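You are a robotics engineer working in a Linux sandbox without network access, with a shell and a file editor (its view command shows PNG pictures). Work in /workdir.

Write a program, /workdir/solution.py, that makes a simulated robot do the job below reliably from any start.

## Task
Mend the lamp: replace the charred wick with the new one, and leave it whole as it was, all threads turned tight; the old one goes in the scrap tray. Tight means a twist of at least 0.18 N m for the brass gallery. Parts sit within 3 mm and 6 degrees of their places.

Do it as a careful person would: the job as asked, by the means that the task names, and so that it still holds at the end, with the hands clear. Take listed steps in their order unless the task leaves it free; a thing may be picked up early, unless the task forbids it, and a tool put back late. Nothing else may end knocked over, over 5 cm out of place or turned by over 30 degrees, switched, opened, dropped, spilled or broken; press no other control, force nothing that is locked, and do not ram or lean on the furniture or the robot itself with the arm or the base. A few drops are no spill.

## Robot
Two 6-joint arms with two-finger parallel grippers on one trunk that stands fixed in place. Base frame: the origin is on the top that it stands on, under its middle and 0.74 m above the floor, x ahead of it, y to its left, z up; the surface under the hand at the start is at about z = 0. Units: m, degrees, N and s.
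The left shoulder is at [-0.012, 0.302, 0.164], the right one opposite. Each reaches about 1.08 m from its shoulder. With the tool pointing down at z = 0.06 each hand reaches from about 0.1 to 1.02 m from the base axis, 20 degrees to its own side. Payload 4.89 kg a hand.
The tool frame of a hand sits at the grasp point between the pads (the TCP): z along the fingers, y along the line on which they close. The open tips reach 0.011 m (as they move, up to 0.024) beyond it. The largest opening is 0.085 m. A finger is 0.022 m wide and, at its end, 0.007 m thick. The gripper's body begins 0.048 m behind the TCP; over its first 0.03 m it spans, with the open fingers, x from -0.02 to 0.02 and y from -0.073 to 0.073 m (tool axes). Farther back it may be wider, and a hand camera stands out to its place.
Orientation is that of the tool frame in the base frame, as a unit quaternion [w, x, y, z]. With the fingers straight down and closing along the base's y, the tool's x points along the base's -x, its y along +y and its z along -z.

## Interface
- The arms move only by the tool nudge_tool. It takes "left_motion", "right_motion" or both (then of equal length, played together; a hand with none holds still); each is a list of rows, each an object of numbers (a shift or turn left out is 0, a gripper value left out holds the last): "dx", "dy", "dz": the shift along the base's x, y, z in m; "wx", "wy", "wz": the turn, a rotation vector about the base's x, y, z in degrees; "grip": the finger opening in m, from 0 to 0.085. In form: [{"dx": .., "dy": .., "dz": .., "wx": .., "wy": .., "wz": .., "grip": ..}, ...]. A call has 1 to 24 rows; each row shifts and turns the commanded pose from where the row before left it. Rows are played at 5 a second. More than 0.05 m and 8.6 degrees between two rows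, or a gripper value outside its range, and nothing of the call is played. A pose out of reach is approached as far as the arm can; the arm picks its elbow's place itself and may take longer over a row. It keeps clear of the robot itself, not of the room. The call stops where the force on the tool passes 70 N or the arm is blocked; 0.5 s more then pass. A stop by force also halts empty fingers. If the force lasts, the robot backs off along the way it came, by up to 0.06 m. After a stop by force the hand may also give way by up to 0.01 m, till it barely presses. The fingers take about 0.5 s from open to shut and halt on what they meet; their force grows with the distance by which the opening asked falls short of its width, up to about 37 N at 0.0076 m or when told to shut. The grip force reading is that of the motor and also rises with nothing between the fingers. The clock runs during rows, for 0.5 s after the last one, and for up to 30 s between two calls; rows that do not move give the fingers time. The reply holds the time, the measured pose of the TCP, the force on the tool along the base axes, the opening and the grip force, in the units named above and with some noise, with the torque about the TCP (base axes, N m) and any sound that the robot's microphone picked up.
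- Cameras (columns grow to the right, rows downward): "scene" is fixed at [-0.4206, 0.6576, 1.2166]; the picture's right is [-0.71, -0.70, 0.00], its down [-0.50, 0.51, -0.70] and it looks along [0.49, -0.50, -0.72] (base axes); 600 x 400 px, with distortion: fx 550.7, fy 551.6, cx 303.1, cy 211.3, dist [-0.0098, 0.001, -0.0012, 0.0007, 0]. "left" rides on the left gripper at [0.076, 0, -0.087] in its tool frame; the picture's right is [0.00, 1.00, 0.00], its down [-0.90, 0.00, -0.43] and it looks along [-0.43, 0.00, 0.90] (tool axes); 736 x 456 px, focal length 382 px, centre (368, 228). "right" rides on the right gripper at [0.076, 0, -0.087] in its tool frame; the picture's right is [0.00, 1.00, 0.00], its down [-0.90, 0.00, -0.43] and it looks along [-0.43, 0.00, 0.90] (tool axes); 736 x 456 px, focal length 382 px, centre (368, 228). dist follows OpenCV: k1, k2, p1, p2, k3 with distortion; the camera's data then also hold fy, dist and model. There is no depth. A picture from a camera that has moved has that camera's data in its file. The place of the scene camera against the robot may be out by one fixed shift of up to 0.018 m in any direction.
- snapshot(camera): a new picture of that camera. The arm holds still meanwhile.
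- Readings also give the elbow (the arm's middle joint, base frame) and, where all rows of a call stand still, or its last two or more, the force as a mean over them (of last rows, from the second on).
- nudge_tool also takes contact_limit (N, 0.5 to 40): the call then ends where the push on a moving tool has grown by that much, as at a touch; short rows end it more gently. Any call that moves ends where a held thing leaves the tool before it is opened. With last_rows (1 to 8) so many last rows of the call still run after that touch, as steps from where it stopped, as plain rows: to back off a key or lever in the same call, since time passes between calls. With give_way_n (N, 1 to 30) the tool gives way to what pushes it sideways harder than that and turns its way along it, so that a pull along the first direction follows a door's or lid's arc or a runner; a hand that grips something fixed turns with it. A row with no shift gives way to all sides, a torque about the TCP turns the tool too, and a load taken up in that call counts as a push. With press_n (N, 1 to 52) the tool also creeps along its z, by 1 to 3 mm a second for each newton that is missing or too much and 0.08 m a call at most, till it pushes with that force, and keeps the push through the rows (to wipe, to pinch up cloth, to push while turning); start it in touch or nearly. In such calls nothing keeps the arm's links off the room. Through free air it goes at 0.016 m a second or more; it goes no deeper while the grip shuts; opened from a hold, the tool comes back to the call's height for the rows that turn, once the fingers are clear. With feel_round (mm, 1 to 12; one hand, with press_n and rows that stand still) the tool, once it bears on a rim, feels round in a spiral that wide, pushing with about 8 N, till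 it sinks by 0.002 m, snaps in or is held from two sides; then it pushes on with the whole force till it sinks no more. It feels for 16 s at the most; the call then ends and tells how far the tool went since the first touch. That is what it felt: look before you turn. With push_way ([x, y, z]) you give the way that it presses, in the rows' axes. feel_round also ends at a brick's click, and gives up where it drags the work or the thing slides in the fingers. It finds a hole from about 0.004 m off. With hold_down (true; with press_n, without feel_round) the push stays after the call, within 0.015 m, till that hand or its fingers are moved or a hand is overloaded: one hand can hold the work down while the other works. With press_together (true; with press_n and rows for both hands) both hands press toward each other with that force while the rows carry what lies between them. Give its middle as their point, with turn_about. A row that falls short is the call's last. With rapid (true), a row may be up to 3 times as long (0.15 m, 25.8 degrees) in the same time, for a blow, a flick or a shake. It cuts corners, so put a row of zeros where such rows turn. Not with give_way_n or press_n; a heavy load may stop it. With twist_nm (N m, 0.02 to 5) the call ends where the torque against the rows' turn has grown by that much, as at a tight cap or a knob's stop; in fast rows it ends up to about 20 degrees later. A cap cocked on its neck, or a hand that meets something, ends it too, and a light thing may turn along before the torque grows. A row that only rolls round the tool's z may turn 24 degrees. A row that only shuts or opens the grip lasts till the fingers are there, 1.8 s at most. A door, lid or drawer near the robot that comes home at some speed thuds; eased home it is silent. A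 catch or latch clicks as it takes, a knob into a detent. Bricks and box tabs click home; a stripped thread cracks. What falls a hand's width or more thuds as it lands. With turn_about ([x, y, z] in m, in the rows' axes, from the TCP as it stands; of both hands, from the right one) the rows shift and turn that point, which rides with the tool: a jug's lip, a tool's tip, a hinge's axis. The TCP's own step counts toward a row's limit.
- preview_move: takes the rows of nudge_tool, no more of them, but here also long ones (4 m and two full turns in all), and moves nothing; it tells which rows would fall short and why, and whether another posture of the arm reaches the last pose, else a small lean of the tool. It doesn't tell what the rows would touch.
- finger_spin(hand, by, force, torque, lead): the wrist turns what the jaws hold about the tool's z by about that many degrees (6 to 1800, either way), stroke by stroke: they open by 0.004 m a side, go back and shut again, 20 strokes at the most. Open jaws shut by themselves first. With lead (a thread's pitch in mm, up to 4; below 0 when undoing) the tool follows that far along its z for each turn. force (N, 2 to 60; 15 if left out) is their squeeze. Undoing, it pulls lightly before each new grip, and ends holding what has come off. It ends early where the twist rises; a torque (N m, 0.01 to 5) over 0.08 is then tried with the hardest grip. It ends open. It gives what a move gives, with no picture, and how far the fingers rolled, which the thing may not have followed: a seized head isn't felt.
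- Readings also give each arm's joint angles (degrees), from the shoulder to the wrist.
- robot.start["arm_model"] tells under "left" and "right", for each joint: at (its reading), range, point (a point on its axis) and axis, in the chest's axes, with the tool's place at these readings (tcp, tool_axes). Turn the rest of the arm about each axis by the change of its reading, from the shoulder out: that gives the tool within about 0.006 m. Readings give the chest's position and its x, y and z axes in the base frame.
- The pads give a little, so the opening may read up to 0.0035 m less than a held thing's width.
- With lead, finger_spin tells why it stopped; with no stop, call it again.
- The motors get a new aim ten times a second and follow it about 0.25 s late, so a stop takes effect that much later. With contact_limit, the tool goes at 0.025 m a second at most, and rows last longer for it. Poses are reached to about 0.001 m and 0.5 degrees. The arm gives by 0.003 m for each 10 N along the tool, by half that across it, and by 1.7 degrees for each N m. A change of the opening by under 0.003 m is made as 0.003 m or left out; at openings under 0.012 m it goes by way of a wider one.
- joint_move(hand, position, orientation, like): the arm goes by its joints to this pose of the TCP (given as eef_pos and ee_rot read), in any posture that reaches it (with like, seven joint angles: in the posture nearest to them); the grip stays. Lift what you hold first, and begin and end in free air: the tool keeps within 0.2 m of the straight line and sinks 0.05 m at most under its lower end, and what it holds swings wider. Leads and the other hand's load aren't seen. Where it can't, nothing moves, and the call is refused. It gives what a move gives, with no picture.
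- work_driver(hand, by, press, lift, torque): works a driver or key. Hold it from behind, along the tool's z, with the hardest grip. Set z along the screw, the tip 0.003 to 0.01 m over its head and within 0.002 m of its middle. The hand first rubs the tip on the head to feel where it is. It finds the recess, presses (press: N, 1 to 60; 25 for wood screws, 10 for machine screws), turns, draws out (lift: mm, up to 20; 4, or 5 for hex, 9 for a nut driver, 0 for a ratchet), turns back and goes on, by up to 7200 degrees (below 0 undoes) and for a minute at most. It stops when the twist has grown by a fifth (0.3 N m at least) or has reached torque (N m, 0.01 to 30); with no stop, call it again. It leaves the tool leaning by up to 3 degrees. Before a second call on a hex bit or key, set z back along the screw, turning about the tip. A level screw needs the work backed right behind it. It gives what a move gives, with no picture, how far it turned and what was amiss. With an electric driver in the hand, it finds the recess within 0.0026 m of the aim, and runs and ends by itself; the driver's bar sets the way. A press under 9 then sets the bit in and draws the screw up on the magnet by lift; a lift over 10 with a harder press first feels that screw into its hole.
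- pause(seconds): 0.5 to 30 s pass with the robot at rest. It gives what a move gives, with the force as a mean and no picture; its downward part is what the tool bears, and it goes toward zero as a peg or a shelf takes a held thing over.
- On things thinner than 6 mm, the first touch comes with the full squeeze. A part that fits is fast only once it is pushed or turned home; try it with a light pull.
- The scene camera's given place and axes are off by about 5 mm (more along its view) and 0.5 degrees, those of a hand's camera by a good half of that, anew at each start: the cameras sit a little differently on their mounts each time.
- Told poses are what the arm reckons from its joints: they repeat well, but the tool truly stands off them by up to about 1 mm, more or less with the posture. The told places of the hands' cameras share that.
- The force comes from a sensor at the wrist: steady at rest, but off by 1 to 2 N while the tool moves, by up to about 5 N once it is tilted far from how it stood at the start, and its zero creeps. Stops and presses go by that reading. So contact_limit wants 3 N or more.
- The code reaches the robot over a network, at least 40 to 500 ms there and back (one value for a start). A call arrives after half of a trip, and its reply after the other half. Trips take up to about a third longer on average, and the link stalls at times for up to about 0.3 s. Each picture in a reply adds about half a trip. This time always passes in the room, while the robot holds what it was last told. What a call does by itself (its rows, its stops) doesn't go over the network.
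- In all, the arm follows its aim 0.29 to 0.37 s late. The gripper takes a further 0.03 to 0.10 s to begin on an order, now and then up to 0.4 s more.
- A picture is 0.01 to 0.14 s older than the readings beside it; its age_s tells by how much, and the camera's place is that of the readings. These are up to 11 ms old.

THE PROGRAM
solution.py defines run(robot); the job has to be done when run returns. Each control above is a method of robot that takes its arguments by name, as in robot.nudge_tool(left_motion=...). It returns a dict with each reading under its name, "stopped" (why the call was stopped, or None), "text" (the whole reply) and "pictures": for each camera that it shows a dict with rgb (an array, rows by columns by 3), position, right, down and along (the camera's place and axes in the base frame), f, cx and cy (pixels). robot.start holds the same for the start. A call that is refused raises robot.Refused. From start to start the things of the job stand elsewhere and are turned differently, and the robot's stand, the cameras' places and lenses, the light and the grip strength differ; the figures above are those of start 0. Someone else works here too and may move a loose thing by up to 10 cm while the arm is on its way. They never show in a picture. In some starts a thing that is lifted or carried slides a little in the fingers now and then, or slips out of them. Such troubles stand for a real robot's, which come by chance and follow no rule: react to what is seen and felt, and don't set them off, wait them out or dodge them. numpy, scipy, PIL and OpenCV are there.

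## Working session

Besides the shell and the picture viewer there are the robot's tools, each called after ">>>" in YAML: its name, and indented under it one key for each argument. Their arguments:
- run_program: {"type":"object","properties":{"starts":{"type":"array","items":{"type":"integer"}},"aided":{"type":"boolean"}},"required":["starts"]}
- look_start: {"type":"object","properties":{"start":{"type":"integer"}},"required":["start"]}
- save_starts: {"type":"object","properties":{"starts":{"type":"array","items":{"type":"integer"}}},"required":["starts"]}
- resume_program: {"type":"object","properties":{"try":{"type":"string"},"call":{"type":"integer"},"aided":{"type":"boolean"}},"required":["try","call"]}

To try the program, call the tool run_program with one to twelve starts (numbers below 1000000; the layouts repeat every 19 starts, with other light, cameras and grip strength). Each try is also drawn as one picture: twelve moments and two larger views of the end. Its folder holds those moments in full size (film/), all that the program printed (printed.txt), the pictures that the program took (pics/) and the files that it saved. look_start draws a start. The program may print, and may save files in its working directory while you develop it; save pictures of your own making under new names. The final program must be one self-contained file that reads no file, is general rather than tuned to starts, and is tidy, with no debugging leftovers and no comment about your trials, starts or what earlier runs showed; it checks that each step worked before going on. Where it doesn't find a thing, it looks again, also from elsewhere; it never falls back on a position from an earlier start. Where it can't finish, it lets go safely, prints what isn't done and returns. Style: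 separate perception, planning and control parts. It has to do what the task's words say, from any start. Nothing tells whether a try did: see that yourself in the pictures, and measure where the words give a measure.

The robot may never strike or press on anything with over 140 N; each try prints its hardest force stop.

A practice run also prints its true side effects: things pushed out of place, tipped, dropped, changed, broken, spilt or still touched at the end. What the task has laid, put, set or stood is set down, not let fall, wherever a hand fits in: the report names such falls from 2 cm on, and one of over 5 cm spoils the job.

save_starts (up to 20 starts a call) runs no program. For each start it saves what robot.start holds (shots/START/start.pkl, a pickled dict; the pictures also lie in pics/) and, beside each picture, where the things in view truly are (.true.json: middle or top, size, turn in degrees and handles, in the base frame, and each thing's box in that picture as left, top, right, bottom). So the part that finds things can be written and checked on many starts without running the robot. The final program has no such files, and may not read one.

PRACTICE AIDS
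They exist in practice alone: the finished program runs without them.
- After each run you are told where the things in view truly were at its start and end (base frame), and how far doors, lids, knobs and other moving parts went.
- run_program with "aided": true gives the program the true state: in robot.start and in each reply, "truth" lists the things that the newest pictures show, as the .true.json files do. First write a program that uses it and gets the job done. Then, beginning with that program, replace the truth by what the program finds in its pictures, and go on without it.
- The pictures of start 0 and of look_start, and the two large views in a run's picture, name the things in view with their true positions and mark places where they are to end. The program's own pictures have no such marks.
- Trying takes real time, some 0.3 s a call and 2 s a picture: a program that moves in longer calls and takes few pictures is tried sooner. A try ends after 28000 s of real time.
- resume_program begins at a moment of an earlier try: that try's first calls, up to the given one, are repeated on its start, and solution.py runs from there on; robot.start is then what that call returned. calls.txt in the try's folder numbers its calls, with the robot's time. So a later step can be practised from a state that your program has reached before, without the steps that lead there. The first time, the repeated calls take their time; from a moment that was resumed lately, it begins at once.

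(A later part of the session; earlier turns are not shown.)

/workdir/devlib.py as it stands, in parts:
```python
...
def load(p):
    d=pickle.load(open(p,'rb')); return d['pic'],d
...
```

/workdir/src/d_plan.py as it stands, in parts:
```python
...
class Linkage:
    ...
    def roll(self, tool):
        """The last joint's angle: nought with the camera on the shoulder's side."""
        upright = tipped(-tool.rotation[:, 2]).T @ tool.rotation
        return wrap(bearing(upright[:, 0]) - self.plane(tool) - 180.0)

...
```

```bash
cd /workdir && cut -c1-260 runs/018_start58/printed.txt | sed -n '231,460p'
```

```text
   #223 t=389 n=1 d=[0 0 0 0] 0.06760000000000001-> [148.9  -1.3 128.4] F [0.4, -0.1, 0.4] Tz 0.01 op 0.0681 0.1  
   #224 t=390 n=2 d=[ 0.06  0.78 -0.4   0.  ] -> [149.4  -0.3 128.3] F [0.5, -0.6, 0.7] Tz 0.01 op 0.0681 0.0  
   #225 t=394 n=13 d=[-0.44 -0.22 -0.3  90.07] -> [149.2  -0.3 128.1] F [0.8, 1.0, 0.8] Tz 0.02 op 0.0681 0.0  
   #226 t=395 n=2 d=[-0.24 -0.22 -0.1   0.  ] -> [149.3  -0.3 128. ] F [0.9, 0.7, 0.8] Tz 0.02 op 0.0681 0.1  
   #227 t=396 n=2 d=[-0.34 -0.22  0.    0.  ] -> [149.3  -0.4 128. ] F [0.7, 0.9, 0.7] Tz 0.02 op 0.0681 0.0  
   #228 t=397 n=2 d=[-0.34 -0.12  0.    0.  ] -> [148.1  -0.2 128.1] F [0.3, 0.9, 0.5] Tz 0.02 op 0.0681 0.3  
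   #229 t=398 n=2 d=[ 0.86 -0.32 -0.1   0.  ] -> [148.6  -1.4 128. ] F [0.9, 0.6, 0.3] Tz 0.01 op 0.0681 0.0  
   #230 t=399 n=1 d=[0 0 0 0] 0.044-> [148.6  -1.5 128.2] F [1.1, 0.1, 1.5] Tz 0.01 op 0.0536 38.6  
   #231 t=405 n=24 d=[   0.      0.      0.   -242.31] {'press_n': 10.0, 'twist_nm': 0.13}-> [148.9  -1.4 126.7] F [-0.9, -3.1, 10.8] Tz 0.05 op 0.0536 38.8  
   #232 t=407 n=5 d=[  0.     0.     0.   -57.69] {'press_n': 10.0, 'twist_nm': 0.13}-> [148.9  -1.4 126.4] F [-0.6, -1.6, 7.9] Tz 0.06 op 0.0536 39.1  
   #233 t=408 n=1 d=[0 0 0 0] 0.06760000000000001-> [148.8  -1.4 126.3] F [0.1, 0.4, -0.4] Tz 0.02 op 0.0681 0.0  
   #234 t=410 n=2 d=[0.16 0.88 0.04 0.  ] -> [148.9  -0.4 123.6] F [-0.2, 0.0, 0.2] Tz 0.02 op 0.0681 0.0  
   #235 t=415 n=24 d=[  0.04  -0.07   1.73 189.56] -> [149.6  -0.7 125.2] F [0.1, -0.3, -0.1] Tz 0.01 op 0.0681 0.1  
   #236 t=419 n=15 d=[  0.02  -0.04   1.01 110.58] -> [149.2  -0.2 126.8] F [-0.2, -0.3, 0.1] Tz 0.0 op 0.0681 0.1  
   #237 t=420 n=2 d=[-0.24 -0.32 -0.46 -0.32] -> [149.2  -0.2 126.8] F [0.0, -0.3, 0.1] Tz 0.0 op 0.0681 0.1  
   #238 t=421 n=2 d=[-0.24 -0.32 -0.46  0.  ] -> [149.1  -0.3 125.9] F [0.4, 0.1, 0.2] Tz 0.01 op 0.0681 0.0  
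   #239 t=422 n=2 d=[-0.14 -0.22  0.44  0.  ] -> [148.8  -1.3 125.8] F [0.5, 0.3, 0.4] Tz 0.01 op 0.0681 0.1  
   #240 t=423 n=2 d=[0.16 0.78 0.54 0.  ] -> [149.2  -0.1 126.8] F [0.7, -0.4, 0.2] Tz 0.01 op 0.0681 0.0  
   #241 t=424 n=1 d=[0 0 0 0] 0.044-> [149.4  -0.8 127. ] F [1.4, -4.0, 0.9] Tz 0.01 op 0.0536 39.4  
   #242 t=430 n=24 d=[   0.      0.      0.   -242.31] {'press_n': 10.0, 'twist_nm': 0.13}-> [147.8  -0.7 125.6] F [-4.8, -4.3, 8.8] Tz 0.05 op 0.0536 39.4  
   #243 t=432 n=5 d=[  0.     0.     0.   -57.69] {'press_n': 10.0, 'twist_nm': 0.13}-> [148.4  -0.2 125.4] F [-2.7, -1.9, 7.6] Tz 0.05 op 0.0536 39.6  
   #244 t=433 n=1 d=[0 0 0 0] 0.06760000000000001-> [148.3  -0.2 125.3] F [0.9, -0.4, -0.9] Tz 0.01 op 0.0681 0.0  
   #245 t=434 n=2 d=[ 0.66 -0.32 -0.63  0.  ] -> [149.4  -0.5 121. ] F [0.3, -0.2, 0.1] Tz 0.02 op 0.0681 0.2  
   #246 t=440 n=24 d=[ -0.28  -0.01   2.32 189.56] -> [149.8  -0.4 123.5] F [0.8, 0.0, -0.5] Tz 0.0 op 0.0681 0.0  
   #247 t=444 n=15 d=[ -0.16  -0.01   1.35 110.58] -> [149.8  -0.6 124.9] F [0.3, 0.2, 0.1] Tz 0.0 op 0.0681 0.0  
   #248 t=445 n=2 d=[-0.84  0.08 -0.23  0.  ] -> [148.7  -0.3 125. ] F [-0.2, 0.0, -0.1] Tz 0.01 op 0.0681 0.1  
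   #249 t=446 n=2 d=[ 0.26 -0.22 -0.33  0.  ] -> [148.7  -0.3 125. ] F [-0.2, 0.0, 0.0] Tz 0.01 op 0.0681 0.1  
   #250 t=447 n=2 d=[ 0.26 -0.22 -0.33  0.  ] -> [149.9  -0.4 123.7] F [0.0, -0.1, 0.5] Tz 0.01 op 0.0681 0.1  
   #251 t=448 n=2 d=[-0.94 -0.12  0.97  0.  ] -> [148.5  -1.3 124.7] F [0.4, 0.2, 0.5] Tz 0.02 op 0.0681 0.1  
   #252 t=449 n=1 d=[0 0 0 0] 0.044-> [148.4  -1.3 125. ] F [-0.3, -0.5, 1.3] Tz 0.03 op 0.0541 40.2  
   #253 t=455 n=24 d=[   0.      0.      0.   -242.31] {'press_n': 10.0, 'twist_nm': 0.13}-> [148.2  -1.1 123.7] F [-0.1, -2.7, 8.5] Tz 0.05 op 0.0541 40.4  
   #254 t=456 n=5 d=[  0.     0.     0.   -57.69] {'press_n': 10.0, 'twist_nm': 0.13}-> [148.3  -1.  123.4] F [-0.4, -1.5, 8.3] Tz 0.05 op 0.0541 40.1  
   #255 t=458 n=1 d=[0 0 0 0] 0.06810000000000001-> [148.3  -1.  123.3] F [0.6, 0.5, -0.4] Tz 0.0 op 0.0681 0.1  
   #256 t=459 n=2 d=[ 0.66  0.48 -0.3   0.  ] -> [149.   -0.7 119.4] F [0.5, -0.2, 0.2] Tz 0.01 op 0.0681 0.0  
   #257 t=464 n=24 d=[ -0.03   0.12   2.28 189.56] -> [149.4  -0.9 121.7] F [0.9, -0.6, -0.1] Tz 0.02 op 0.0681 0.0  
   #258 t=468 n=15 d=[ -0.02   0.07   1.33 110.58] -> [149.3  -0.2 123.4] F [0.8, 0.0, -0.1] Tz 0.01 op 0.0681 0.1  
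   #259 t=469 n=2 d=[-0.34 -0.32 -0.4   0.  ] -> [149.3  -0.2 123.4] F [0.6, 0.3, 0.2] Tz 0.01 op 0.0681 0.1  
   #260 t=470 n=2 d=[-0.34 -0.32 -0.4   0.  ] -> [149.2  -1.3 122.6] F [0.3, 0.3, -0.3] Tz 0.01 op 0.0681 0.0  
   #261 t=472 n=2 d=[-0.24  0.78  0.4   0.  ] -> [148.4  -0.1 123.6] F [1.0, -0.4, -0.3] Tz 0.0 op 0.0681 0.0  
   #262 t=473 n=2 d=[ 0.56 -0.42 -0.6   0.  ] -> [149.4  -0.5 122.2] F [-0.1, -0.3, 0.7] Tz 0.01 op 0.0681 0.2  
   #263 t=474 n=1 d=[0 0 0 0] 0.044-> [149.6  -0.8 122.6] F [0.2, -2.5, 1.7] Tz 0.01 op 0.0536 38.7  
   #264 t=480 n=24 d=[   0.      0.      0.   -242.31] {'press_n': 10.0, 'twist_nm': 0.13}-> [147.7  -2.1 121.7] F [2.7, -4.5, -0.2] Tz -0.2 op 0.0536 38.2 stopped in row 19 (right hand): the torque grew by the amount asked; the commanded pose is 
   #265 t=481 n=1 d=[0 0 0 0] 0.06760000000000001-> [147.8  -2.3 121.6] F [1.3, 0.0, -0.4] Tz 0.0 op 0.0676 0.1  
   #266 t=482 n=2 d=[1.16 1.78 0.4  0.  ] -> [148.5   0.8 122.4] F [0.2, -0.7, -0.2] Tz 0.01 op 0.0676 0.1  
   #267 t=485 n=11 d=[ 0.46 -1.32 -0.4  77.61] -> [148.2  -0.2 122.1] F [0.2, 0.3, -0.1] Tz 0.01 op 0.0676 0.0  
   #268 t=486 n=2 d=[ 0.76 -0.32 -0.1   0.33] -> [149.3  -0.3 121.9] F [0.0, 0.4, -0.2] Tz 0.02 op 0.0676 0.0  
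   #269 t=487 n=2 d=[-0.34 -0.22  0.1   0.  ] -> [149.3  -0.3 121.9] F [0.1, 0.4, -0.2] Tz 0.02 op 0.0676 0.0  
   #270 t=488 n=2 d=[-0.34 -0.22  0.1   0.  ] -> [149.3  -0.3 121.9] F [-0.1, 0.3, -0.4] Tz 0.02 op 0.0676 0.1  
   #271 t=490 n=2 d=[-0.34 -0.22  0.1   0.  ] -> [148.   -0.9 122.3] F [0.0, 0.1, -0.5] Tz 0.01 op 0.0676 0.1  
   #272 t=491 n=1 d=[0 0 0 0] 0.044-> [148.3  -1.  123. ] F [0.5, -0.6, 0.1] Tz -0.01 op 0.0536 39.7  
   #273 t=493 n=24 d=[  0.   0.   0. -40.] {'press_n': 22.0, 'twist_nm': 0.3}-> [148.4  -1.  122.9] F [0.2, -1.0, 2.0] Tz -0.17 op 0.0536 39.9 stopped in row 7 (right hand): the torque grew by the amount asked; the commanded pose is  
tight 1067.9221521064187 6.000229660962816 True [ 0.13  0.11 -0.17]
   #274 t=494 n=1 d=[0 0 0 0] 0.06760000000000001-> [148.4  -1.  122.9] F [0.2, -0.2, -0.3] Tz 0.02 op 0.0681 0.1  
   #275 t=496 n=7 d=[ 0.  0. 60.  0.] -> [148.4  -1.1 182.8] F [0.7, -0.2, 0.4] Tz 0.01 op 0.0681 0.0  
   #276 t=498 n=1 d=[0 0 0 0] 0.085-> [148.5  -1.  182.9] F [0.6, -0.3, 0.2] Tz 0.01 op 0.0849 0.0  
  lamp [148.71  -1.12  -0.09] change 0.7
seated gallery [-0.11  0.29  0.09] 0.5341622965444246 0.8185714285714286
>> take thimble
   #278 preview every row is in reach
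  chose [ 384.67 -359.59   41.5 ] roll -2 lean 0 rest [0.42 0.5  0.5 ]
   #279 t=500 n=1 d=[0 0 0 0] 0.038-> [148.5  -1.  182.9] F [0.5, -0.1, 0.2] Tz 0.01 op 0.0375 0.0  
   #280 t=505 n=22 d=[ 236.17 -358.59    8.6  -129.49] -> [ 384.8 -360.   191.4] F [-0.2, 0.7, -0.2] Tz 0.0 op 0.0375 0.0  
  loose thimble [ 384.28 -359.26   -0.01] change 0.5
   #282 t=507 n=5 d=[ -0.52   0.74 -89.91   0.17] -> [ 383.8 -358.7  101.4] F [0.5, -0.7, -0.8] Tz 0.03 op 0.0375 0.0  
  loose thimble [ 384.46 -359.57    0.01] change 0.4
   #284 t=508 n=1 d=[0 0 0 0] 0.038-> [ 383.9 -358.7  101.6] F [0.6, -0.5, -0.8] Tz 0.03 op 0.0375 0.1  
   #285 t=510 n=3 d=[  0.56  -0.87 -41.4   -0.41] -> [ 384.6 -359.9   60. ] F [0.3, 0.1, 0.8] Tz 0.02 op 0.0375 0.1  
   #286 t=511 n=2 d=[-0.14  0.33  0.2   0.  ] -> [ 384.6 -359.9   60.1] F [0.4, -0.1, 0.7] Tz 0.02 op 0.0375 0.0  
   #287 t=512 n=2 d=[-0.14  0.33  0.1   0.  ] -> [ 384.7 -359.1   60.8] F [0.5, -0.2, 0.3] Tz 0.02 op 0.0375 0.1  
   #288 t=513 n=2 d=[-0.24 -0.47 -0.6   0.  ] -> [ 384.7 -359.1   59.5] F [0.7, 0.1, 0.0] Tz 0.01 op 0.0375 0.0  
   #289 t=514 n=2 d=[-0.24 -0.47  0.7   0.  ] -> [ 384.5 -360.1   60.6] F [0.0, -0.1, 0.2] Tz 0.01 op 0.0375 0.0  
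   #290 t=516 n=4 d=[  0.    0.  -18.7   0. ] {'contact_limit': 5.0}-> [ 384.4 -360.2   41.9] F [1.3, -0.2, 0.8] Tz 0.02 op 0.0375 0.0  
   #291 t=517 n=1 d=[0 0 0 0] 0.0-> [ 384.4 -360.2   41.9] F [1.3, -0.1, 0.7] Tz 0.03 op 0.0177 43.5  
   #292 t=519 n=7 d=[ 0.  0. 30.  0.] -> [ 384.2 -359.8   71.9] F [0.8, -0.3, -0.1] Tz 0.0 op 0.0177 43.4  
   #293 t=520 n=5 d=[ 0.26  0.23 89.6   0.06] -> [ 384.4 -359.   162. ] F [1.1, 0.0, -0.6] Tz -0.01 op 0.0177 44.0  
>> fit thimble
   #294 t=526 n=24 d=[-235.69  357.88   29.5   134.97] -> [148.9  -1.9 190.9] F [0.6, 0.2, -0.2] Tz 0.0 op 0.0177 43.9  
  held [-0.66  0.28 44.77] [-4.75 -0.31] q 0.56
  lamp [148.45  -1.2   -0.13] change 0.3
EVENT #296 t=528 SLIDE perforated thimble [-1.07 -0.84 26.9 ] -> [-0.71 -0.61 26.65] tilt 5 at [ 0.15 -0.    0.18]
   #296 t=528 n=2 d=[  1.76  -3.06 -12.34   0.01] -> [150.7  -4.9 179.5] F [1.0, 0.7, -0.5] Tz 0.03 op 0.0177 43.5  
   #297 t=529 n=2 d=[-0.2  -0.06 -0.93  0.  ] -> [150.6  -4.8 178.1] F [1.1, 0.7, -0.8] Tz 0.03 op 0.0177 44.0  
   #298 t=531 n=7 d=[  0.     0.   -19.53   0.  ] {'contact_limit': 3.5}-> [150.4  -4.6 160. ] F [0.8, 1.0, 0.0] Tz 0.04 op 0.0177 43.2 stopped in row 7 (right hand): the force on the tool changed by as much as was asked; the  
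stuck thimble -0.002565738874196047
   #299 t=533 n=7 d=[ 0.    0.   34.57  0.  ] -> [150.3  -4.9 194.7] F [0.9, 0.0, -0.8] Tz 0.02 op 0.0177 43.7  
  held [-0.98  0.38 42.25] [ 0.32 -0.29] q 0.67
  lamp [148.71  -1.39  -0.09] change 0.3
EVENT #301 t=534 SLIDE perforated thimble [-0.71 -0.61 26.65] -> [-0.36 -0.95 26.61] tilt 0 at [ 0.15 -0.    0.18]
   #301 t=534 n=2 d=[ -1.44   3.28 -18.44   0.01] -> [149.1  -1.7 175.6] F [1.0, 0.0, 0.3] Tz 0.0 op 0.0177 43.8  
   #302 t=536 n=2 d=[-0.35  0.13  0.66  0.  ] -> [149.   -1.3 176. ] F [0.8, -0.3, 0.6] Tz 0.01 op 0.0177 43.6  
   #303 t=537 n=2 d=[-0.22 -0.39  0.26  0.  ] -> [148.8  -1.7 177.2] F [1.2, 0.2, 0.5] Tz 0.0 op 0.0177 44.2  
   #304 t=539 n=7 d=[  0.     0.   -20.94   0.  ] {'contact_limit': 3.5}-> [148.9  -2.  159.9] F [0.9, 0.7, 0.0] Tz 0.0 op 0.0177 43.6 stopped in row 7 (right hand): the force on the tool changed by as much as was asked; the  
   #305 t=540 n=1 d=[0 0 0 0] 0.0317-> [148.9  -2.  159.9] F [0.6, 0.5, -0.8] Tz 0.0 op 0.032 0.0  
   #306 t=542 n=7 d=[ 0.  0. 60.  0.] -> [148.6  -2.3 219.7] F [0.3, 0.3, -0.8] Tz 0.0 op 0.032 0.0  
   #307 t=543 n=1 d=[0 0 0 0] 0.085-> [148.6  -2.3 219.6] F [0.3, 0.3, -0.7] Tz 0.0 op 0.0851 0.1  
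  lamp [148.3   -1.11  -0.02] change 0.5
seated thimble [ 0.04 -0.33  0.44] 0.13132379742620995 0.8258064516129032
>> take chimney
   #309 preview every row is in reach
  chose [ 444.6  -208.69  114.82] roll 4 lean 0 rest [0.42 0.5  0.5 ]
   #310 t=546 n=1 d=[0 0 0 0] 0.058499999999999996-> [148.6  -2.2 219.6] F [0.3, 0.3, -1.0] Tz 0.0 op 0.0584 0.1  
   #311 t=550 n=20 d=[ 296.   -206.49   45.22 -104.9 ] -> [ 444.5 -208.5  265.4] F [1.0, 0.0, -0.1] Tz 0.01 op 0.0584 0.0  
  loose chimney [ 444.51 -208.46   -0.19] change 0.2
   #313 t=552 n=5 d=[  0.01   0.04 -90.59   0.07] -> [ 444.9 -208.4  175. ] F [0.4, 0.8, 0.1] Tz 0.02 op 0.0584 0.1  
  loose chimney [ 444.6  -208.67   -0.28] change 0.2
   #315 t=553 n=1 d=[0 0 0 0] 0.058499999999999996-> [ 444.8 -208.4  175. ] F [0.6, 0.9, 0.2] Tz 0.02 op 0.0584 0.1  
   #316 t=554 n=2 d=[ -0.2   -0.27 -10.18   0.07] -> [ 444.3 -209.   164.6] F [-0.1, 0.7, 0.0] Tz 0.01 op 0.0584 0.0  
   #317 t=556 n=2 d=[0.3  0.33 0.22 0.  ] -> [ 444.2 -209.   164.7] F [0.0, 0.6, -0.1] Tz 0.0 op 0.0584 0.1  
   #318 t=557 n=2 d=[0.4  0.33 0.12 0.  ] -> [ 444.6 -207.9  164.7] F [0.3, 0.5, -0.5] Tz 0.0 op 0.0584 0.1  
   #319 t=558 n=2 d=[ 0.   -0.77  0.12  0.  ] -> [ 445.2 -209.2  164.7] F [0.4, 0.8, -0.4] Tz 0.01 op 0.0584 0.0  
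   #320 t=559 n=2 d=[-0.6   0.53  0.12  0.  ] -> [ 444.3 -208.9  164.8] F [0.5, 0.5, -0.1] Tz 0.02 op 0.0584 0.0  
   #321 t=562 n=11 d=[  0.   0. -50.   0.] {'contact_limit': 5.0}-> [ 444.5 -208.9  115.8] F [1.0, 0.2, -0.2] Tz 0.02 op 0.0584 0.1  
   #322 t=563 n=1 d=[0 0 0 0] 0.028499999999999998-> [ 444.5 -208.9  116.1] F [0.4, 0.6, 0.9] Tz 0.01 op 0.0384 40.8  
   #323 t=565 n=7 d=[ 0.  0. 30.  0.] -> [ 444.3 -209.2  145.2] F [1.3, 0.3, -1.7] Tz -0.01 op 0.0384 41.6  
   #324 t=567 n=5 d=[ 0.3   0.53 89.62  0.07] -> [ 445.  -208.1  234.8] F [0.4, -0.6, -1.5] Tz -0.02 op 0.0384 40.9  
>> fit chimney
   #325 t=572 n=20 d=[-296.7   206.99   48.4   104.45] -> [147.9  -1.1 283.7] F [1.1, -0.2, -1.1] Tz 0.01 op 0.0384 39.8  
  held [ -0.39   0.67 115.95] [ 0.2  -0.57] q 0.51
  lamp [148.41  -0.84  -0.23] change 0.4
   #327 t=573 n=2 d=[  0.07   0.04 -15.55  -0.  ] -> [148.3  -0.9 267.9] F [1.3, 0.3, -0.7] Tz 0.02 op 0.0384 40.2  
   #328 t=574 n=2 d=[-0.62 -0.67  0.25  0.  ] -> [148.   -2.2 268.5] F [0.6, 0.4, -0.8] Tz 0.02 op 0.0384 39.7  
   #329 t=575 n=2 d=[-0.32  0.63 -0.35  0.  ] -> [147.5  -1.4 267.9] F [0.9, 0.4, -0.7] Tz 0.02 op 0.0384 40.0  
   #330 t=576 n=2 d=[ 0.18 -0.17  0.25  0.  ] -> [147.5  -1.4 267.9] F [0.9, 0.4, -0.9] Tz 0.02 op 0.0384 39.9  
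   #331 t=578 n=2 d=[ 0.18 -0.17  0.25  0.  ] -> [147.5  -1.4 267.9] F [0.6, 0.5, -0.8] Tz 0.02 op 0.0384 39.7  
   #332 t=582 n=16 d=[  0.     0.   -45.95   0.  ] {'contact_limit': 3.5}-> [147.6  -1.2 226.5] F [1.1, 0.6, 0.8] Tz 0.03 op 0.0384 40.1 stopped in row 16 (right hand): the force on the tool changed by as much as was asked; the 
   #333 t=583 n=1 d=[0 0 0 0] 0.052399999999999995-> [147.6  -1.2 226.5] F [1.0, 0.8, -0.2] Tz 0.02 op 0.0524 0.1  
   #334 t=585 n=7 d=[ 0.  0. 60.  0.] -> [147.8  -1.2 286.8] F [1.0, -0.1, -0.9] Tz -0.01 op 0.0524 0.0  
   #335 t=586 n=1 d=[0 0 0 0] 0.085-> [147.8  -1.2 286.8] F [0.9, 0.0, -0.9] Tz -0.01 op 0.0851 0.1  
  lamp [148.24  -1.11  -0.04] change 0.4
seated chimney [0.43 0.35 0.65] 0.12989087884006045 0.5564142194744977
>> take shade
   #337 preview every row is in reach
  chose [430.98 -29.98  92.72] roll -2 lean 0 rest [0.42 0.5  0.5 ]
   #338 t=588 n=1 d=[0 0 0 0] 0.076-> [147.8  -1.2 286.7] F [1.1, -0.2, -0.9] Tz -0.01 op 0.0764 0.1  
   #339 t=592 n=17 d=[283.18 -28.78 -43.98 -89.84] -> [431.3 -30.  242.6] F [0.9, 0.2, -0.7] Tz 0.01 op 0.0764 0.1  
  loose shade [430.74 -29.45  -0.26] change 0.6
   #341 t=594 n=5 d=[ -0.56   0.55 -89.86   0.2 ] -> [430.4 -29.8 152.7] F [0.2, -0.3, -0.9] Tz 0.03 op 0.0764 0.0  
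  loose shade [430.96 -29.74  -0.33] change 0.4
   #343 t=595 n=1 d=[0 0 0 0] 0.076-> [430.4 -29.8 152.8] F [0.4, -0.4, -0.7] Tz 0.02 op 0.0764 0.1  
   #344 t=596 n=3 d=[  0.56   0.06 -35.08   0.2 ] -> [431.4 -30.1 117.7] F [0.4, 0.7, 0.1] Tz 0.0 op 0.0764 0.1  
   #345 t=598 n=2 d=[-0.44  0.36  0.02 -0.27] -> [430.2 -29.9 117.8] F [-0.2, -0.1, 0.3] Tz 0.0 op 0.0764 0.1  
   #346 t=599 n=2 d=[ 0.76  0.16 -0.08  0.  ] -> [431.4 -29.1 117.8] F [0.4, -0.9, 0.3] Tz 0.01 op 0.0764 0.0  
   #347 t=600 n=2 d=[-0.44 -0.64 -0.08  0.  ] -> [431.5 -30.1 117.8] F [0.8, -0.8, 0.0] Tz 0.02 op 0.0764 0.0  
   #348 t=601 n=2 d=[-0.54  0.36 -0.08  0.  ] -> [430.3 -29.7 117.6] F [0.2, -0.4, 0.0] Tz 0.01 op 0.0764 0.1  
   #349 t=603 n=5 d=[  0.   0. -25.   0.] {'contact_limit': 5.0}-> [430.5 -29.8  92.4] F [1.1, -0.2, 0.1] Tz 0.03 op 0.0764 0.1  
   #350 t=604 n=1 d=[0 0 0 0] 0.046-> [430.4 -29.8  92.2] F [0.6, -0.6, 1.0] Tz -0.02 op 0.0559 39.9  
   #351 t=606 n=7 d=[ 0.  0. 30.  0.] -> [430.2 -29.2 122.4] F [0.7, 0.4, -3.6] Tz 0.01 op 0.0559 39.2  
   #352 t=608 n=5 d=[ 0.76 -0.54 90.32  0.2 ] -> [430.8 -29.7 213.2] F [0.9, -0.3, -4.1] Tz 0.0 op 0.0559 40.3  
>> fit shade
   #353 t=613 n=21 d=[-282.56   28.59  144.8    89.59] -> [148.8  -1.5 358. ] F [0.2, -0.6, -3.0] Tz -0.01 op 0.0559 40.4  
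  held [-0.85  0.12 92.4 ] [ 0.42 -0.32] q 0.71
  lamp [148.24  -1.11  -0.04] change inf
   #355 t=616 n=2 d=[-0.56  0.39  0.   -0.04] -> [147.8  -1.3 358.2] F [0.8, 0.0, -3.2] Tz 0.0 op 0.0559 40.2  
  held [-0.83  0.08 92.38] [ 0.42 -0.25] q 0.72
  lamp [148.24  -1.11  -0.04] change inf
   #357 t=619 n=2 d=[ 0.44  0.19 -0.2  -0.04] -> [147.9  -0.5 357.5] F [1.4, 0.1, -2.9] Tz -0.01 op 0.0559 40.3  
  held [-1.29  0.   92.17] [ 0.53 -0.33] q 0.70
  lamp [148.24  -1.11  -0.04] change inf
the lamp is not to be found; trying again
>> recover shade
Not done: no recovery.
mount [ 1.76  2.98  1.02 -0.04 -0.12 -0.1 ] cpu 27
                                                                                                                                                                                                                                                                    
EVENTS 2
```

```bash
cd /workdir && cat > dev_aim.py <<'E'
import pickle,sys,numpy as np
from scipy.spatial.transform import Rotation as Ro
np.set_printoptions(suppress=True,precision=2,linewidth=200)
start,log=pickle.load(open(sys.argv[1]+'/log.pkl','rb'))
p=np.array(start['right_eef_pos']); R=Ro.from_quat(np.roll(start['right_ee_rot'],-1))
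seen=set()
for i,(n,kw,r) in enumerate(log):
    if n=='nudge_tool' and 'right_motion' in kw:
        for m in kw['right_motion']:
            p=p+[m.get(k,0) for k in('dx','dy','dz')]; R=Ro.from_rotvec([m.get(k,0) for k in('wx','wy','wz')],degrees=True)*R
        q=np.array(r['right_eef_pos']); Q=Ro.from_quat(np.roll(r['right_ee_rot'],-1))
        tag=('STOP' if r['stopped'] else '')+(' press' if 'press_n' in kw else '')+(' lim' if 'contact_limit' in kw else '')+(' grip' if 'grip' in kw['right_motion'][0] else '')
        if i<int(sys.argv[2]): print(i+1,(q-p)*1000,(Q*R.inv()).as_rotvec(degrees=True),tag)
        if r['stopped']:
            s=r['stopped'].split(':',1)[1]
            if s not in seen: seen.add(s); print('   ',r['stopped'])
            p,R=q,Q
E
python dev_aim.py runs/018_start58 150 | cut -c1-250; python - <<'E'
import pickle
s,l=pickle.load(open('/workdir/runs/018_start58/log.pkl','rb'))
print(l[107][2]['text']); print(l[50][2]['text']); print(l[50][2].keys())
E
```

```text
1 [-0.3  0.1  0.7] [ 0.08 -0.24  0.  ] 
10 [ 0.7 -0.1  0.8] [-0.16  0.   -0.16] 
12 [-0.2  0.3  1.1] [-0.16 -0.16  0.  ] 
15 [0.01 0.42 1.3 ] [-0.05  0.03 -0.14] 
17 [ 0.42 -0.43  1.5 ] [0.06 0.21 0.07] 
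19 [0.23 0.01 1.6 ] [-0.03  0.32 -0.04] 
21 [-0.46 -0.24  0.7 ] [0.22 0.03 0.05] 
23 [-0.15 -0.5   1.5 ] [ 0.25  0.05 -0.09] 
25 [-0.24 -0.65  0.9 ] [0.19 0.06 0.16] 
27 [ 0.17 -0.6   1.  ] [-0.15 -0.04  0.04] 
29 [ 0.11 -0.88  0.96] [ 0.01 -0.17  0.04] 
30 [ 0.18 -0.76  1.  ] [ 0.11  0.01 -0.11] 
32 [ 0.18 -0.76  1.  ] [ 0.11  0.01 -0.11]  grip
33 [ 0.49 -1.44  1.3 ] [-0.09 -0.05 -0.06] 
35 [ 0.49 -1.44  1.3 ] [-0.09 -0.05 -0.06]  grip
36 [ 0.18 -0.77  1.9 ] [-0.19  0.01 -0.01] 
37 [-0.33 -1.4   1.6 ] [-0.19  0.01 -0.01] 
38 [ 0.56 -1.23  1.1 ] [-0.19  0.01 -0.01] 
39 [ 0.35 -0.57  1.6 ] [-0.19  0.01 -0.01] 
40 [ 0.04 -1.1   2.2 ] [-0.19  0.01 -0.01] 
41 [-0.26 -1.2   1.2 ] [-0.19  0.01 -0.01]  lim
42 [-0.26 -1.1   1.6 ] [ 0.01 -0.11 -0.01]  grip
43 [-0.06 -1.6   2.49] [-0.19  0.01 -0.01]  lim
44 [-0.06 -1.4   2.3 ] [-0.19  0.01 -0.01]  lim
45 [ 0.04 -1.8   2.  ] [-0.19  0.01 -0.01] 
47 [-0.12 -1.66  2.  ] [-0.02  0.24  0.26] 
48 [ 0.44 -1.57  1.8 ] [-0.18 -0.1   0.05] 
50 [ 0.64 -1.48  2.22] [-0.17  0.16 -0.15] 
51 [ 0.94 -1.58  9.12] [-0.25  0.02 -0.15] STOP lim
    stopped in row 8 (right hand): the force on the tool changed by as much as was asked; the commanded pose now lies on the row's line, as far along as the tool got
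52 [-0.1  0.   0. ] [ 0.08  0.14 -0.  ]  grip
53 [-0.83 -0.16 -0.1 ] [ 0.11  0.03 -0.  ] 
55 [-0.83 -0.16 -0.3 ] [ 0.08  0.14 -0.  ]  grip
56 [-0.24 -0.09 -0.4 ] [0.07 0.22 0.05] 
58 [-0.24  0.01 -0.5 ] [0.07 0.22 0.05]  grip
59 [-0.97  0.41  0.  ] [0.29 0.36 0.11] 
60 [-0.8  -0.29  0.3 ] [0.29 0.36 0.11] 
61 [-0.22  0.11 -0.2 ] [0.29 0.36 0.11] 
62 [-0.85 -0.29  0.  ] [0.29 0.36 0.11] 
63 [-1.27  0.2   0.1 ] [0.29 0.36 0.11] 
64 [-0.57  0.2   0.2 ] [0.13 0.32 0.11]  lim
65 [-0.67  0.2   0.5 ] [0.29 0.36 0.11]  grip
66 [-0.87 -0.3  -0.2 ] [0.13 0.32 0.11]  lim
67 [-0.97 -0.2   0.3 ] [0.29 0.36 0.11] 
69 [-0.69 -0.45  0.8 ] [0.07 0.09 0.17] 
70 [-1.1 -0.4  0.5] [0.26 0.14 0.12] 
72 [-1.33 -0.1   0.95] [ 0.54 -0.01  0.06] 
73 [-0.93 -0.    8.25] [ 0.42 -0.03  0.06] STOP lim
74 [ 0.   0.  -0.1] [-0.  0.  0.]  grip
75 [-0.08  0.35  0.  ] [-0.  0.  0.] 
77 [-0.08  0.35 -0.1 ] [-0.  0.  0.]  grip
78 [-0.7  -0.15 -0.3 ] [-0.17 -0.3   0.  ] 
80 [-0.6  -0.15 -0.3 ] [-0.17 -0.3  -0.09]  grip
81 [0.22 0.04 0.8 ] [-0.31 -0.08 -0.19] 
82 [ 0.04  0.32 -0.2 ] [-0.31 -0.08 -0.19] 
83 [-0.23  0.91  0.  ] [-0.21 -0.14 -0.19] 
84 [ 0.39 -0.01  0.  ] [-0.21 -0.14 -0.19] 
85 [0.01 0.18 0.1 ] [-0.21 -0.14 -0.19] 
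86 [0.21 0.48 0.2 ] [-0.21 -0.14 -0.19]  lim
87 [0.01 0.18 0.1 ] [ 0.14 -0.21  0.17]  grip
88 [-0.09  0.18 -0.2 ] [ 0.14 -0.21  0.17]  lim
89 [-0.09  0.28 -0.1 ] [ 0.14 -0.21  0.17] 
91 [ 0.11 -0.2  -0.2 ] [-0.19  0.24  0.24] 
92 [-0.17  0.35  0.1 ] [-0.17  0.09  0.3 ] 
94 [ 0.3  -0.1  -0.05] [-0.29  0.09 -0.1 ] 
95 [0.3  0.   7.05] [-0.29  0.09 -0.1 ] STOP lim
96 [ 0.  -0.1 -0.1] [0. 0. 0.]  grip
97 [-0.18  0.44  0.4 ] [0. 0. 0.] 
99 [-0.08  0.44  0.3 ] [0. 0. 0.]  grip
100 [-0.16  0.73  0.2 ] [-0.2   0.11  0.26] 
102 [-0.35  0.65 -1.1 ] [-0.11  0.2  -0.07] 
103 [-0.48  0.69 -1.  ] [-0.21 -0.04  0.05] 
104 [-0.48  0.69 -1.  ] [-0.21 -0.04  0.05]  grip
105 [-0.6   0.66 -0.7 ] [ 0.03  0.04 -0.17] 
106 [-0.6   1.26 -0.9 ] [ 0.03  0.04 -0.17]  lim
107 [-0.8   0.46 -0.4 ] [0.03 0.04 0.32]  grip
108 [-1.8   0.46 -1.5 ] [ 0.05  0.25 -0.  ]  press
109 [0.1  0.76 0.  ] [ 0.03 -0.03 -0.15]  press
110 [ 0.    0.56 -2.3 ] [ 0.03 -0.03 -0.15]  grip
111 [-0.22  0.83 -1.36] [ 0.03 -0.03 -0.15] 
112 [-0.35  1.   -1.27] [0.   0.24 0.23] 
113 [-0.43  1.2  -0.32] [ 0.12  0.1  -0.12] 
114 [-0.75  0.87 -0.29] [ 0.12  0.1  -0.04] 
115 [-1.17  0.53 -0.25] [ 0.12  0.1  -0.04] 
116 [-0.39  0.8  -0.21] [ 0.12  0.1  -0.04] 
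117 [-0.51  1.37 -0.08] [ 0.12  0.1  -0.04] 
118 [-1.41  0.87 -0.18] [ 0.12  0.26 -0.04]  grip
119 [-0.11  0.37  1.62] [ 0.25  0.03 -0.03]  press
120 [-0.11  0.27  1.62] [0.25 0.03 0.08]  grip
121 [-0.43  1.04 -0.31] [0.25 0.03 0.08] 
122 [-0.83  1.52  0.87] [ 0.04 -0.17 -0.13] 
123 [-0.75  1.7   1.46] [-0.22  0.07 -0.06] 
124 [-1.27  1.37  2.13] [-0.22  0.07  0.1 ] 
125 [-0.58  1.94  2.  ] [-0.22  0.07  0.1 ] 
126 [-1.2   1.61  1.77] [-0.22  0.07  0.1 ] 
127 [-1.02  1.18  1.64] [-0.22  0.07  0.1 ] 
128 [-1.82  1.18  1.64] [-0.22  0.07  0.1 ]  grip
129 [-1.02  0.88  3.34] [-0.11  0.05 -0.14]  press
130 [-1.02  0.78  3.34] [-0.11  0.05 -0.02]  grip
131 [-1.44  1.14  1.94] [-0.11  0.05 -0.02] 
132 [-1.41  1.18  0.56] [-0.02 -0.01 -0.36] 
133 [-1.76  1.31  0.75] [-0.1   0.1  -0.24] 
134 [-2.08  1.38  0.25] [-0.1   0.1  -0.16] 
135 [-1.3   1.35 -0.15] [-0.1   0.1  -0.16] 
136 [-1.52  1.52  0.35] [-0.1   0.1  -0.16] 
137 [-1.63  1.68 -0.14] [-0.1   0.1  -0.16] 
138 [-2.03  1.58  0.16] [-0.1   0.1  -0.16]  grip
139 [-0.73  1.28  1.46] [-0.19 -0.09 -0.41]  press
140 [-1.83  1.78 -0.14] [-0.08 -0.06 -0.3 ]  lim
141 [-1.93  1.88 -0.64] [ 0.03 -0.03 -0.3 ] 
143 [-1.79  1.72 -0.45] [0.16 0.15 0.16] 
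144 [-1.25  1.45 -0.35] [0.02 0.07 0.03] 
146 [-1.62  1.51 -0.13] [ 0.13  0.14 -0.1 ] 
147 [-1.62  1.31  6.97] [ 0.13  0.14 -0.1 ] STOP lim
148 [0. 0. 0.] [-0.  0.  0.]  grip
149 [0.16 0.63 0.4 ] [-0.  0.  0.] 
    stopped in row 19 (right hand): the torque grew by the amount asked; the commanded pose is now the measured one
time_s: 192.8
left_eef_pos: [0.4198, 0.4993, 0.5005]
left_ee_rot: [-0.003, 0.708, 0.707, 0.001]
left_contact_force: [0.8, -0.1, -0.7]
left_ft_torque: [0.04, 0.12, 0.01]
left_opening: 0.0851
left_grip_force: 0.1
left_joint angles: [-33.5, -15.1, 0.0, 79.8, 64.8, 90.3, -123.6]
left_elbow: [-0.0279, 0.353, 0.5741]
right_eef_pos: [0.1482, 0.0002, 0.1215]
right_ee_rot: [-0.004, 0.344, 0.939, 0.0]
right_contact_force: [-9.6, -8.4, 23.0]
right_ft_torque: [-0.01, 0.13, -0.08]
right_opening: 0.0536
right_grip_force: 37.0
right_joint angles: [59.7, -1.8, 0.0, 126.8, 124.9, 89.5, 99.9]
right_elbow: [0.0471, -0.428, 0.5888]
right joints allow a turn about the tool's z of: [70.0, -270.0]
chest position: [-0.0001, -0.0001, 0.164]
chest axes: [[1.0, 0.0, 0.0001], [0.0, 1.0, 0.0], [-0.0001, 0.0, 1.0]]
head pan, tilt: [-12.3, 66.6]
time_s: 96.9
left_eef_pos: [0.4199, 0.4993, 0.5004]
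left_ee_rot: [-0.003, 0.708, 0.707, 0.001]
left_contact_force: [0.8, -0.3, -0.8]
left_ft_torque: [0.07, 0.13, 0.02]
left_opening: 0.0851
left_grip_force: 0.1
left_joint angles: [-33.5, -15.1, 0.0, 79.8, 64.8, 90.3, -123.6]
left_elbow: [-0.028, 0.3531, 0.5741]
right_eef_pos: [0.4315, -0.0301, 0.0932]
right_ee_rot: [-0.001, -0.257, 0.966, -0.001]
right_contact_force: [1.3, -0.1, -1.7]
right_ft_torque: [-0.01, 0.17, 0.0]
right_opening: 0.0559
right_grip_force: 40.5
right_joint angles: [32.0, 15.2, 0.0, 112.3, 127.3, 90.1, 2.3]
right_elbow: [0.151, -0.355, 0.5738]
right joints allow a turn about the tool's z of: [170.0, -170.0]
chest position: [-0.0001, -0.0001, 0.164]
chest axes: [[1.0, 0.0, 0.0], [0.0, 1.0, 0.0], [0.0, 0.0, 1.0]]
head pan, tilt: [-12.3, 66.6]
stopped in row 8 (right hand): the force on the tool changed by as much as was asked; the commanded pose now lies on the row's line, as far along as the tool got
dict_keys(['stopped', 'text', 'time_s', 'left_eef_pos', 'left_ee_rot', 'left_contact_force', 'left_ft_torque', 'left_opening', 'left_grip_force', 'left_joint angles', 'left_elbow', 'right_eef_pos', 'right_ee_rot', 'right_contact_force', 'right_ft_torque', 'right_opening', 'right_grip_force', 'right_joint angles', 'right_elbow', "right joints allow a turn about the tool's z of", 'chest position', 'chest axes', 'head pan, tilt', 'stopped in row 8 (right hand)', 'truth'])
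```

```bash
cd /workdir && cat > dev_aim.py <<'E'
import pickle,sys,numpy as np
from scipy.spatial.transform import Rotation as Ro
np.set_printoptions(suppress=True,precision=2,linewidth=200)
start,log=pickle.load(open(sys.argv[1]+'/log.pkl','rb'))
for dec,adec in((9,9),(4,9),(4,2),(4,1)):
  p=np.array(start['right_eef_pos']); R=Ro.from_quat(np.roll(start['right_ee_rot'],-1)); E=[]; seg=[]; segs=[]
  for i,(n,kw,r) in enumerate(log):
    if n=='nudge_tool' and 'right_motion' in kw:
        for m in kw['right_motion']:
            p=p+np.round([m.get(k,0) for k in('dx','dy','dz')],dec); R=Ro.from_rotvec(np.round([m.get(k,0) for k in('wx','wy','wz')],adec),degrees=True)*R
        q=np.array(r['right_eef_pos']); Q=Ro.from_quat(np.roll(r['right_ee_rot'],-1))
        tag=('STOP' if r['stopped'] else '')+(' press' if 'press_n' in kw else '')+(' lim' if 'contact_limit' in kw else '')+(' grip' if 'grip' in kw['right_motion'][0] else '')
        e=np.r_[(q-p)*1000,(Q*R.inv()).as_rotvec(degrees=True)]
        if (dec,adec)==(4,1) and i<int(sys.argv[2]): print(i+1,e,tag)
        if r['stopped']:
            p,R=q,Q; segs.append(np.array(seg)); seg=[]
        elif not tag: seg.append(e)
  print(dec,adec,np.vstack([s-s.mean(0) for s in segs if len(s)]).std(0))
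E
python dev_aim.py runs/018_start58 150 | cut -c1-250 | awk 'NR<5 || (NR%2==0) || /^4 1/'
```

```text
9 9 [0.4  0.38 2.03 0.14 0.12 0.12]
4 9 [0.27 0.28 2.17 0.14 0.12 0.12]
4 2 [0.27 0.28 2.17 0.14 0.12 0.12]
1 [-0.3   0.2   0.2   0.2  -0.24 -0.01] 
12 [-0.3  -0.   -0.2  -0.12 -0.16  0.55] 
17 [-0.   -0.4   0.1   0.11  0.11  0.33] 
21 [-0.3   0.2  -0.2   0.14  0.18  0.22] 
25 [-0.5   0.3  -0.2   0.22 -0.07  0.37] 
29 [-0.3   0.2  -0.3  -0.2   0.17  0.59] 
32 [-0.4   0.3  -0.3  -0.08 -0.26  0.57]  grip
35 [ 0.1  -0.1   0.   -0.31  0.38  0.08]  grip
37 [-0.7  -0.1   0.2  -0.31  0.38  0.08] 
39 [-0.    0.8   0.2  -0.31  0.38  0.08] 
41 [-0.6   0.2  -0.2  -0.31  0.38  0.08]  lim
43 [-0.4  -0.2   0.2  -0.31  0.38  0.08]  lim
45 [-0.3  -0.4  -0.3  -0.31  0.38  0.08] 
48 [-0.   -0.2  -0.4   0.19 -0.19  0.18] 
51 [ 0.5  -0.2   7.1   0.08 -0.01 -0.02] STOP lim
53 [-0.6  -0.1  -0.1   0.11  0.03 -0.  ] 
56 [-0.1   0.1  -0.3   0.29  0.28  0.  ] 
59 [-0.8   0.6   0.1   0.5   0.38  0.1 ] 
61 [-0.    0.3  -0.1   0.5   0.38  0.1 ] 
63 [-1.    0.4   0.2   0.5   0.38  0.1 ] 
65 [-0.4   0.4   0.1   0.5   0.38  0.1 ]  grip
67 [-0.7  -0.   -0.1   0.5   0.38  0.1 ] 
70 [-0.6   0.    0.    0.02 -0.13  0.15] 
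73 [-0.4   0.4   8.    0.2  -0.25  0.05] STOP lim
75 [-0.3  0.2 -0.2 -0.   0.   0. ] 
78 [-0.8  -0.4  -0.5  -0.34 -0.49 -0.11] 
81 [ 0.2  -0.3   0.6  -0.51 -0.18 -0.2 ] 
83 [-0.3   0.6  -0.2  -0.41 -0.24 -0.2 ] 
85 [-0.1  -0.1  -0.1  -0.41 -0.24 -0.2 ] 
87 [-0.1  -0.1   0.   -0.05 -0.31  0.15]  grip
89 [-0.2   0.   -0.1  -0.05 -0.31  0.15] 
92 [-0.7   0.1   0.2  -0.08  0.08  0.12] 
95 [-0.2  -0.2   7.4  -0.16  0.11 -0.25] STOP lim
97 [0.  0.2 0.2 0.  0.  0. ] 
100 [ 0.    0.4   0.1  -0.39  0.55  0.1 ] 
103 [-0.1   0.   -0.2  -0.38 -0.31  0.2 ] 
105 [-0.2   0.    0.1  -0.11 -0.19 -0.01] 
107 [-0.4  -0.2   0.6  -0.11 -0.19  0.48]  grip
109 [ 0.5   0.1   1.   -0.24 -0.02  0.04]  press
111 [ 0.2   0.2  -0.4  -0.24 -0.02  0.04] 
113 [ 0.2   0.3  -0.3  -0.27 -0.19  0.54] 
115 [-0.5  -0.3  -0.3  -0.27 -0.19  0.62] 
117 [ 0.2   0.6  -0.2  -0.27 -0.19  0.62] 
119 [ 0.6  -0.4   1.5  -0.19  0.23  1.3 ]  press
121 [ 0.3   0.3  -0.4  -0.19  0.23  1.41] 
123 [ 0.3   0.2  -0.5  -0.69 -0.42  1.38] 
125 [ 0.5   0.5   0.1  -0.68 -0.42  1.54] 
127 [ 0.1  -0.2  -0.2  -0.68 -0.42  1.54] 
129 [ 0.1  -0.5   1.5  -0.77  0.2   0.6 ]  press
131 [-0.3  -0.2   0.1  -0.77  0.2   0.71] 
133 [-0.2  -0.4   0.3  -0.36 -0.11  0.6 ] 
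135 [ 0.3  -0.3  -0.6  -0.36 -0.11  0.68] 
137 [ 0.    0.1  -0.6  -0.36 -0.11  0.68] 
139 [ 0.9  -0.3   1.   -0.49  0.03 -0.36]  press
141 [-0.3   0.3  -0.6  -0.27  0.09 -0.24] 
144 [ 0.2   0.   -0.6  -0.2   0.36  0.07] 
147 [-0.2  -0.1   6.9  -0.04  0.48 -0.03] STOP lim
149 [ 0.1  0.4  0.4 -0.   0.   0. ] 
4 1 [0.27 0.28 2.17 0.28 0.26 0.52]
```

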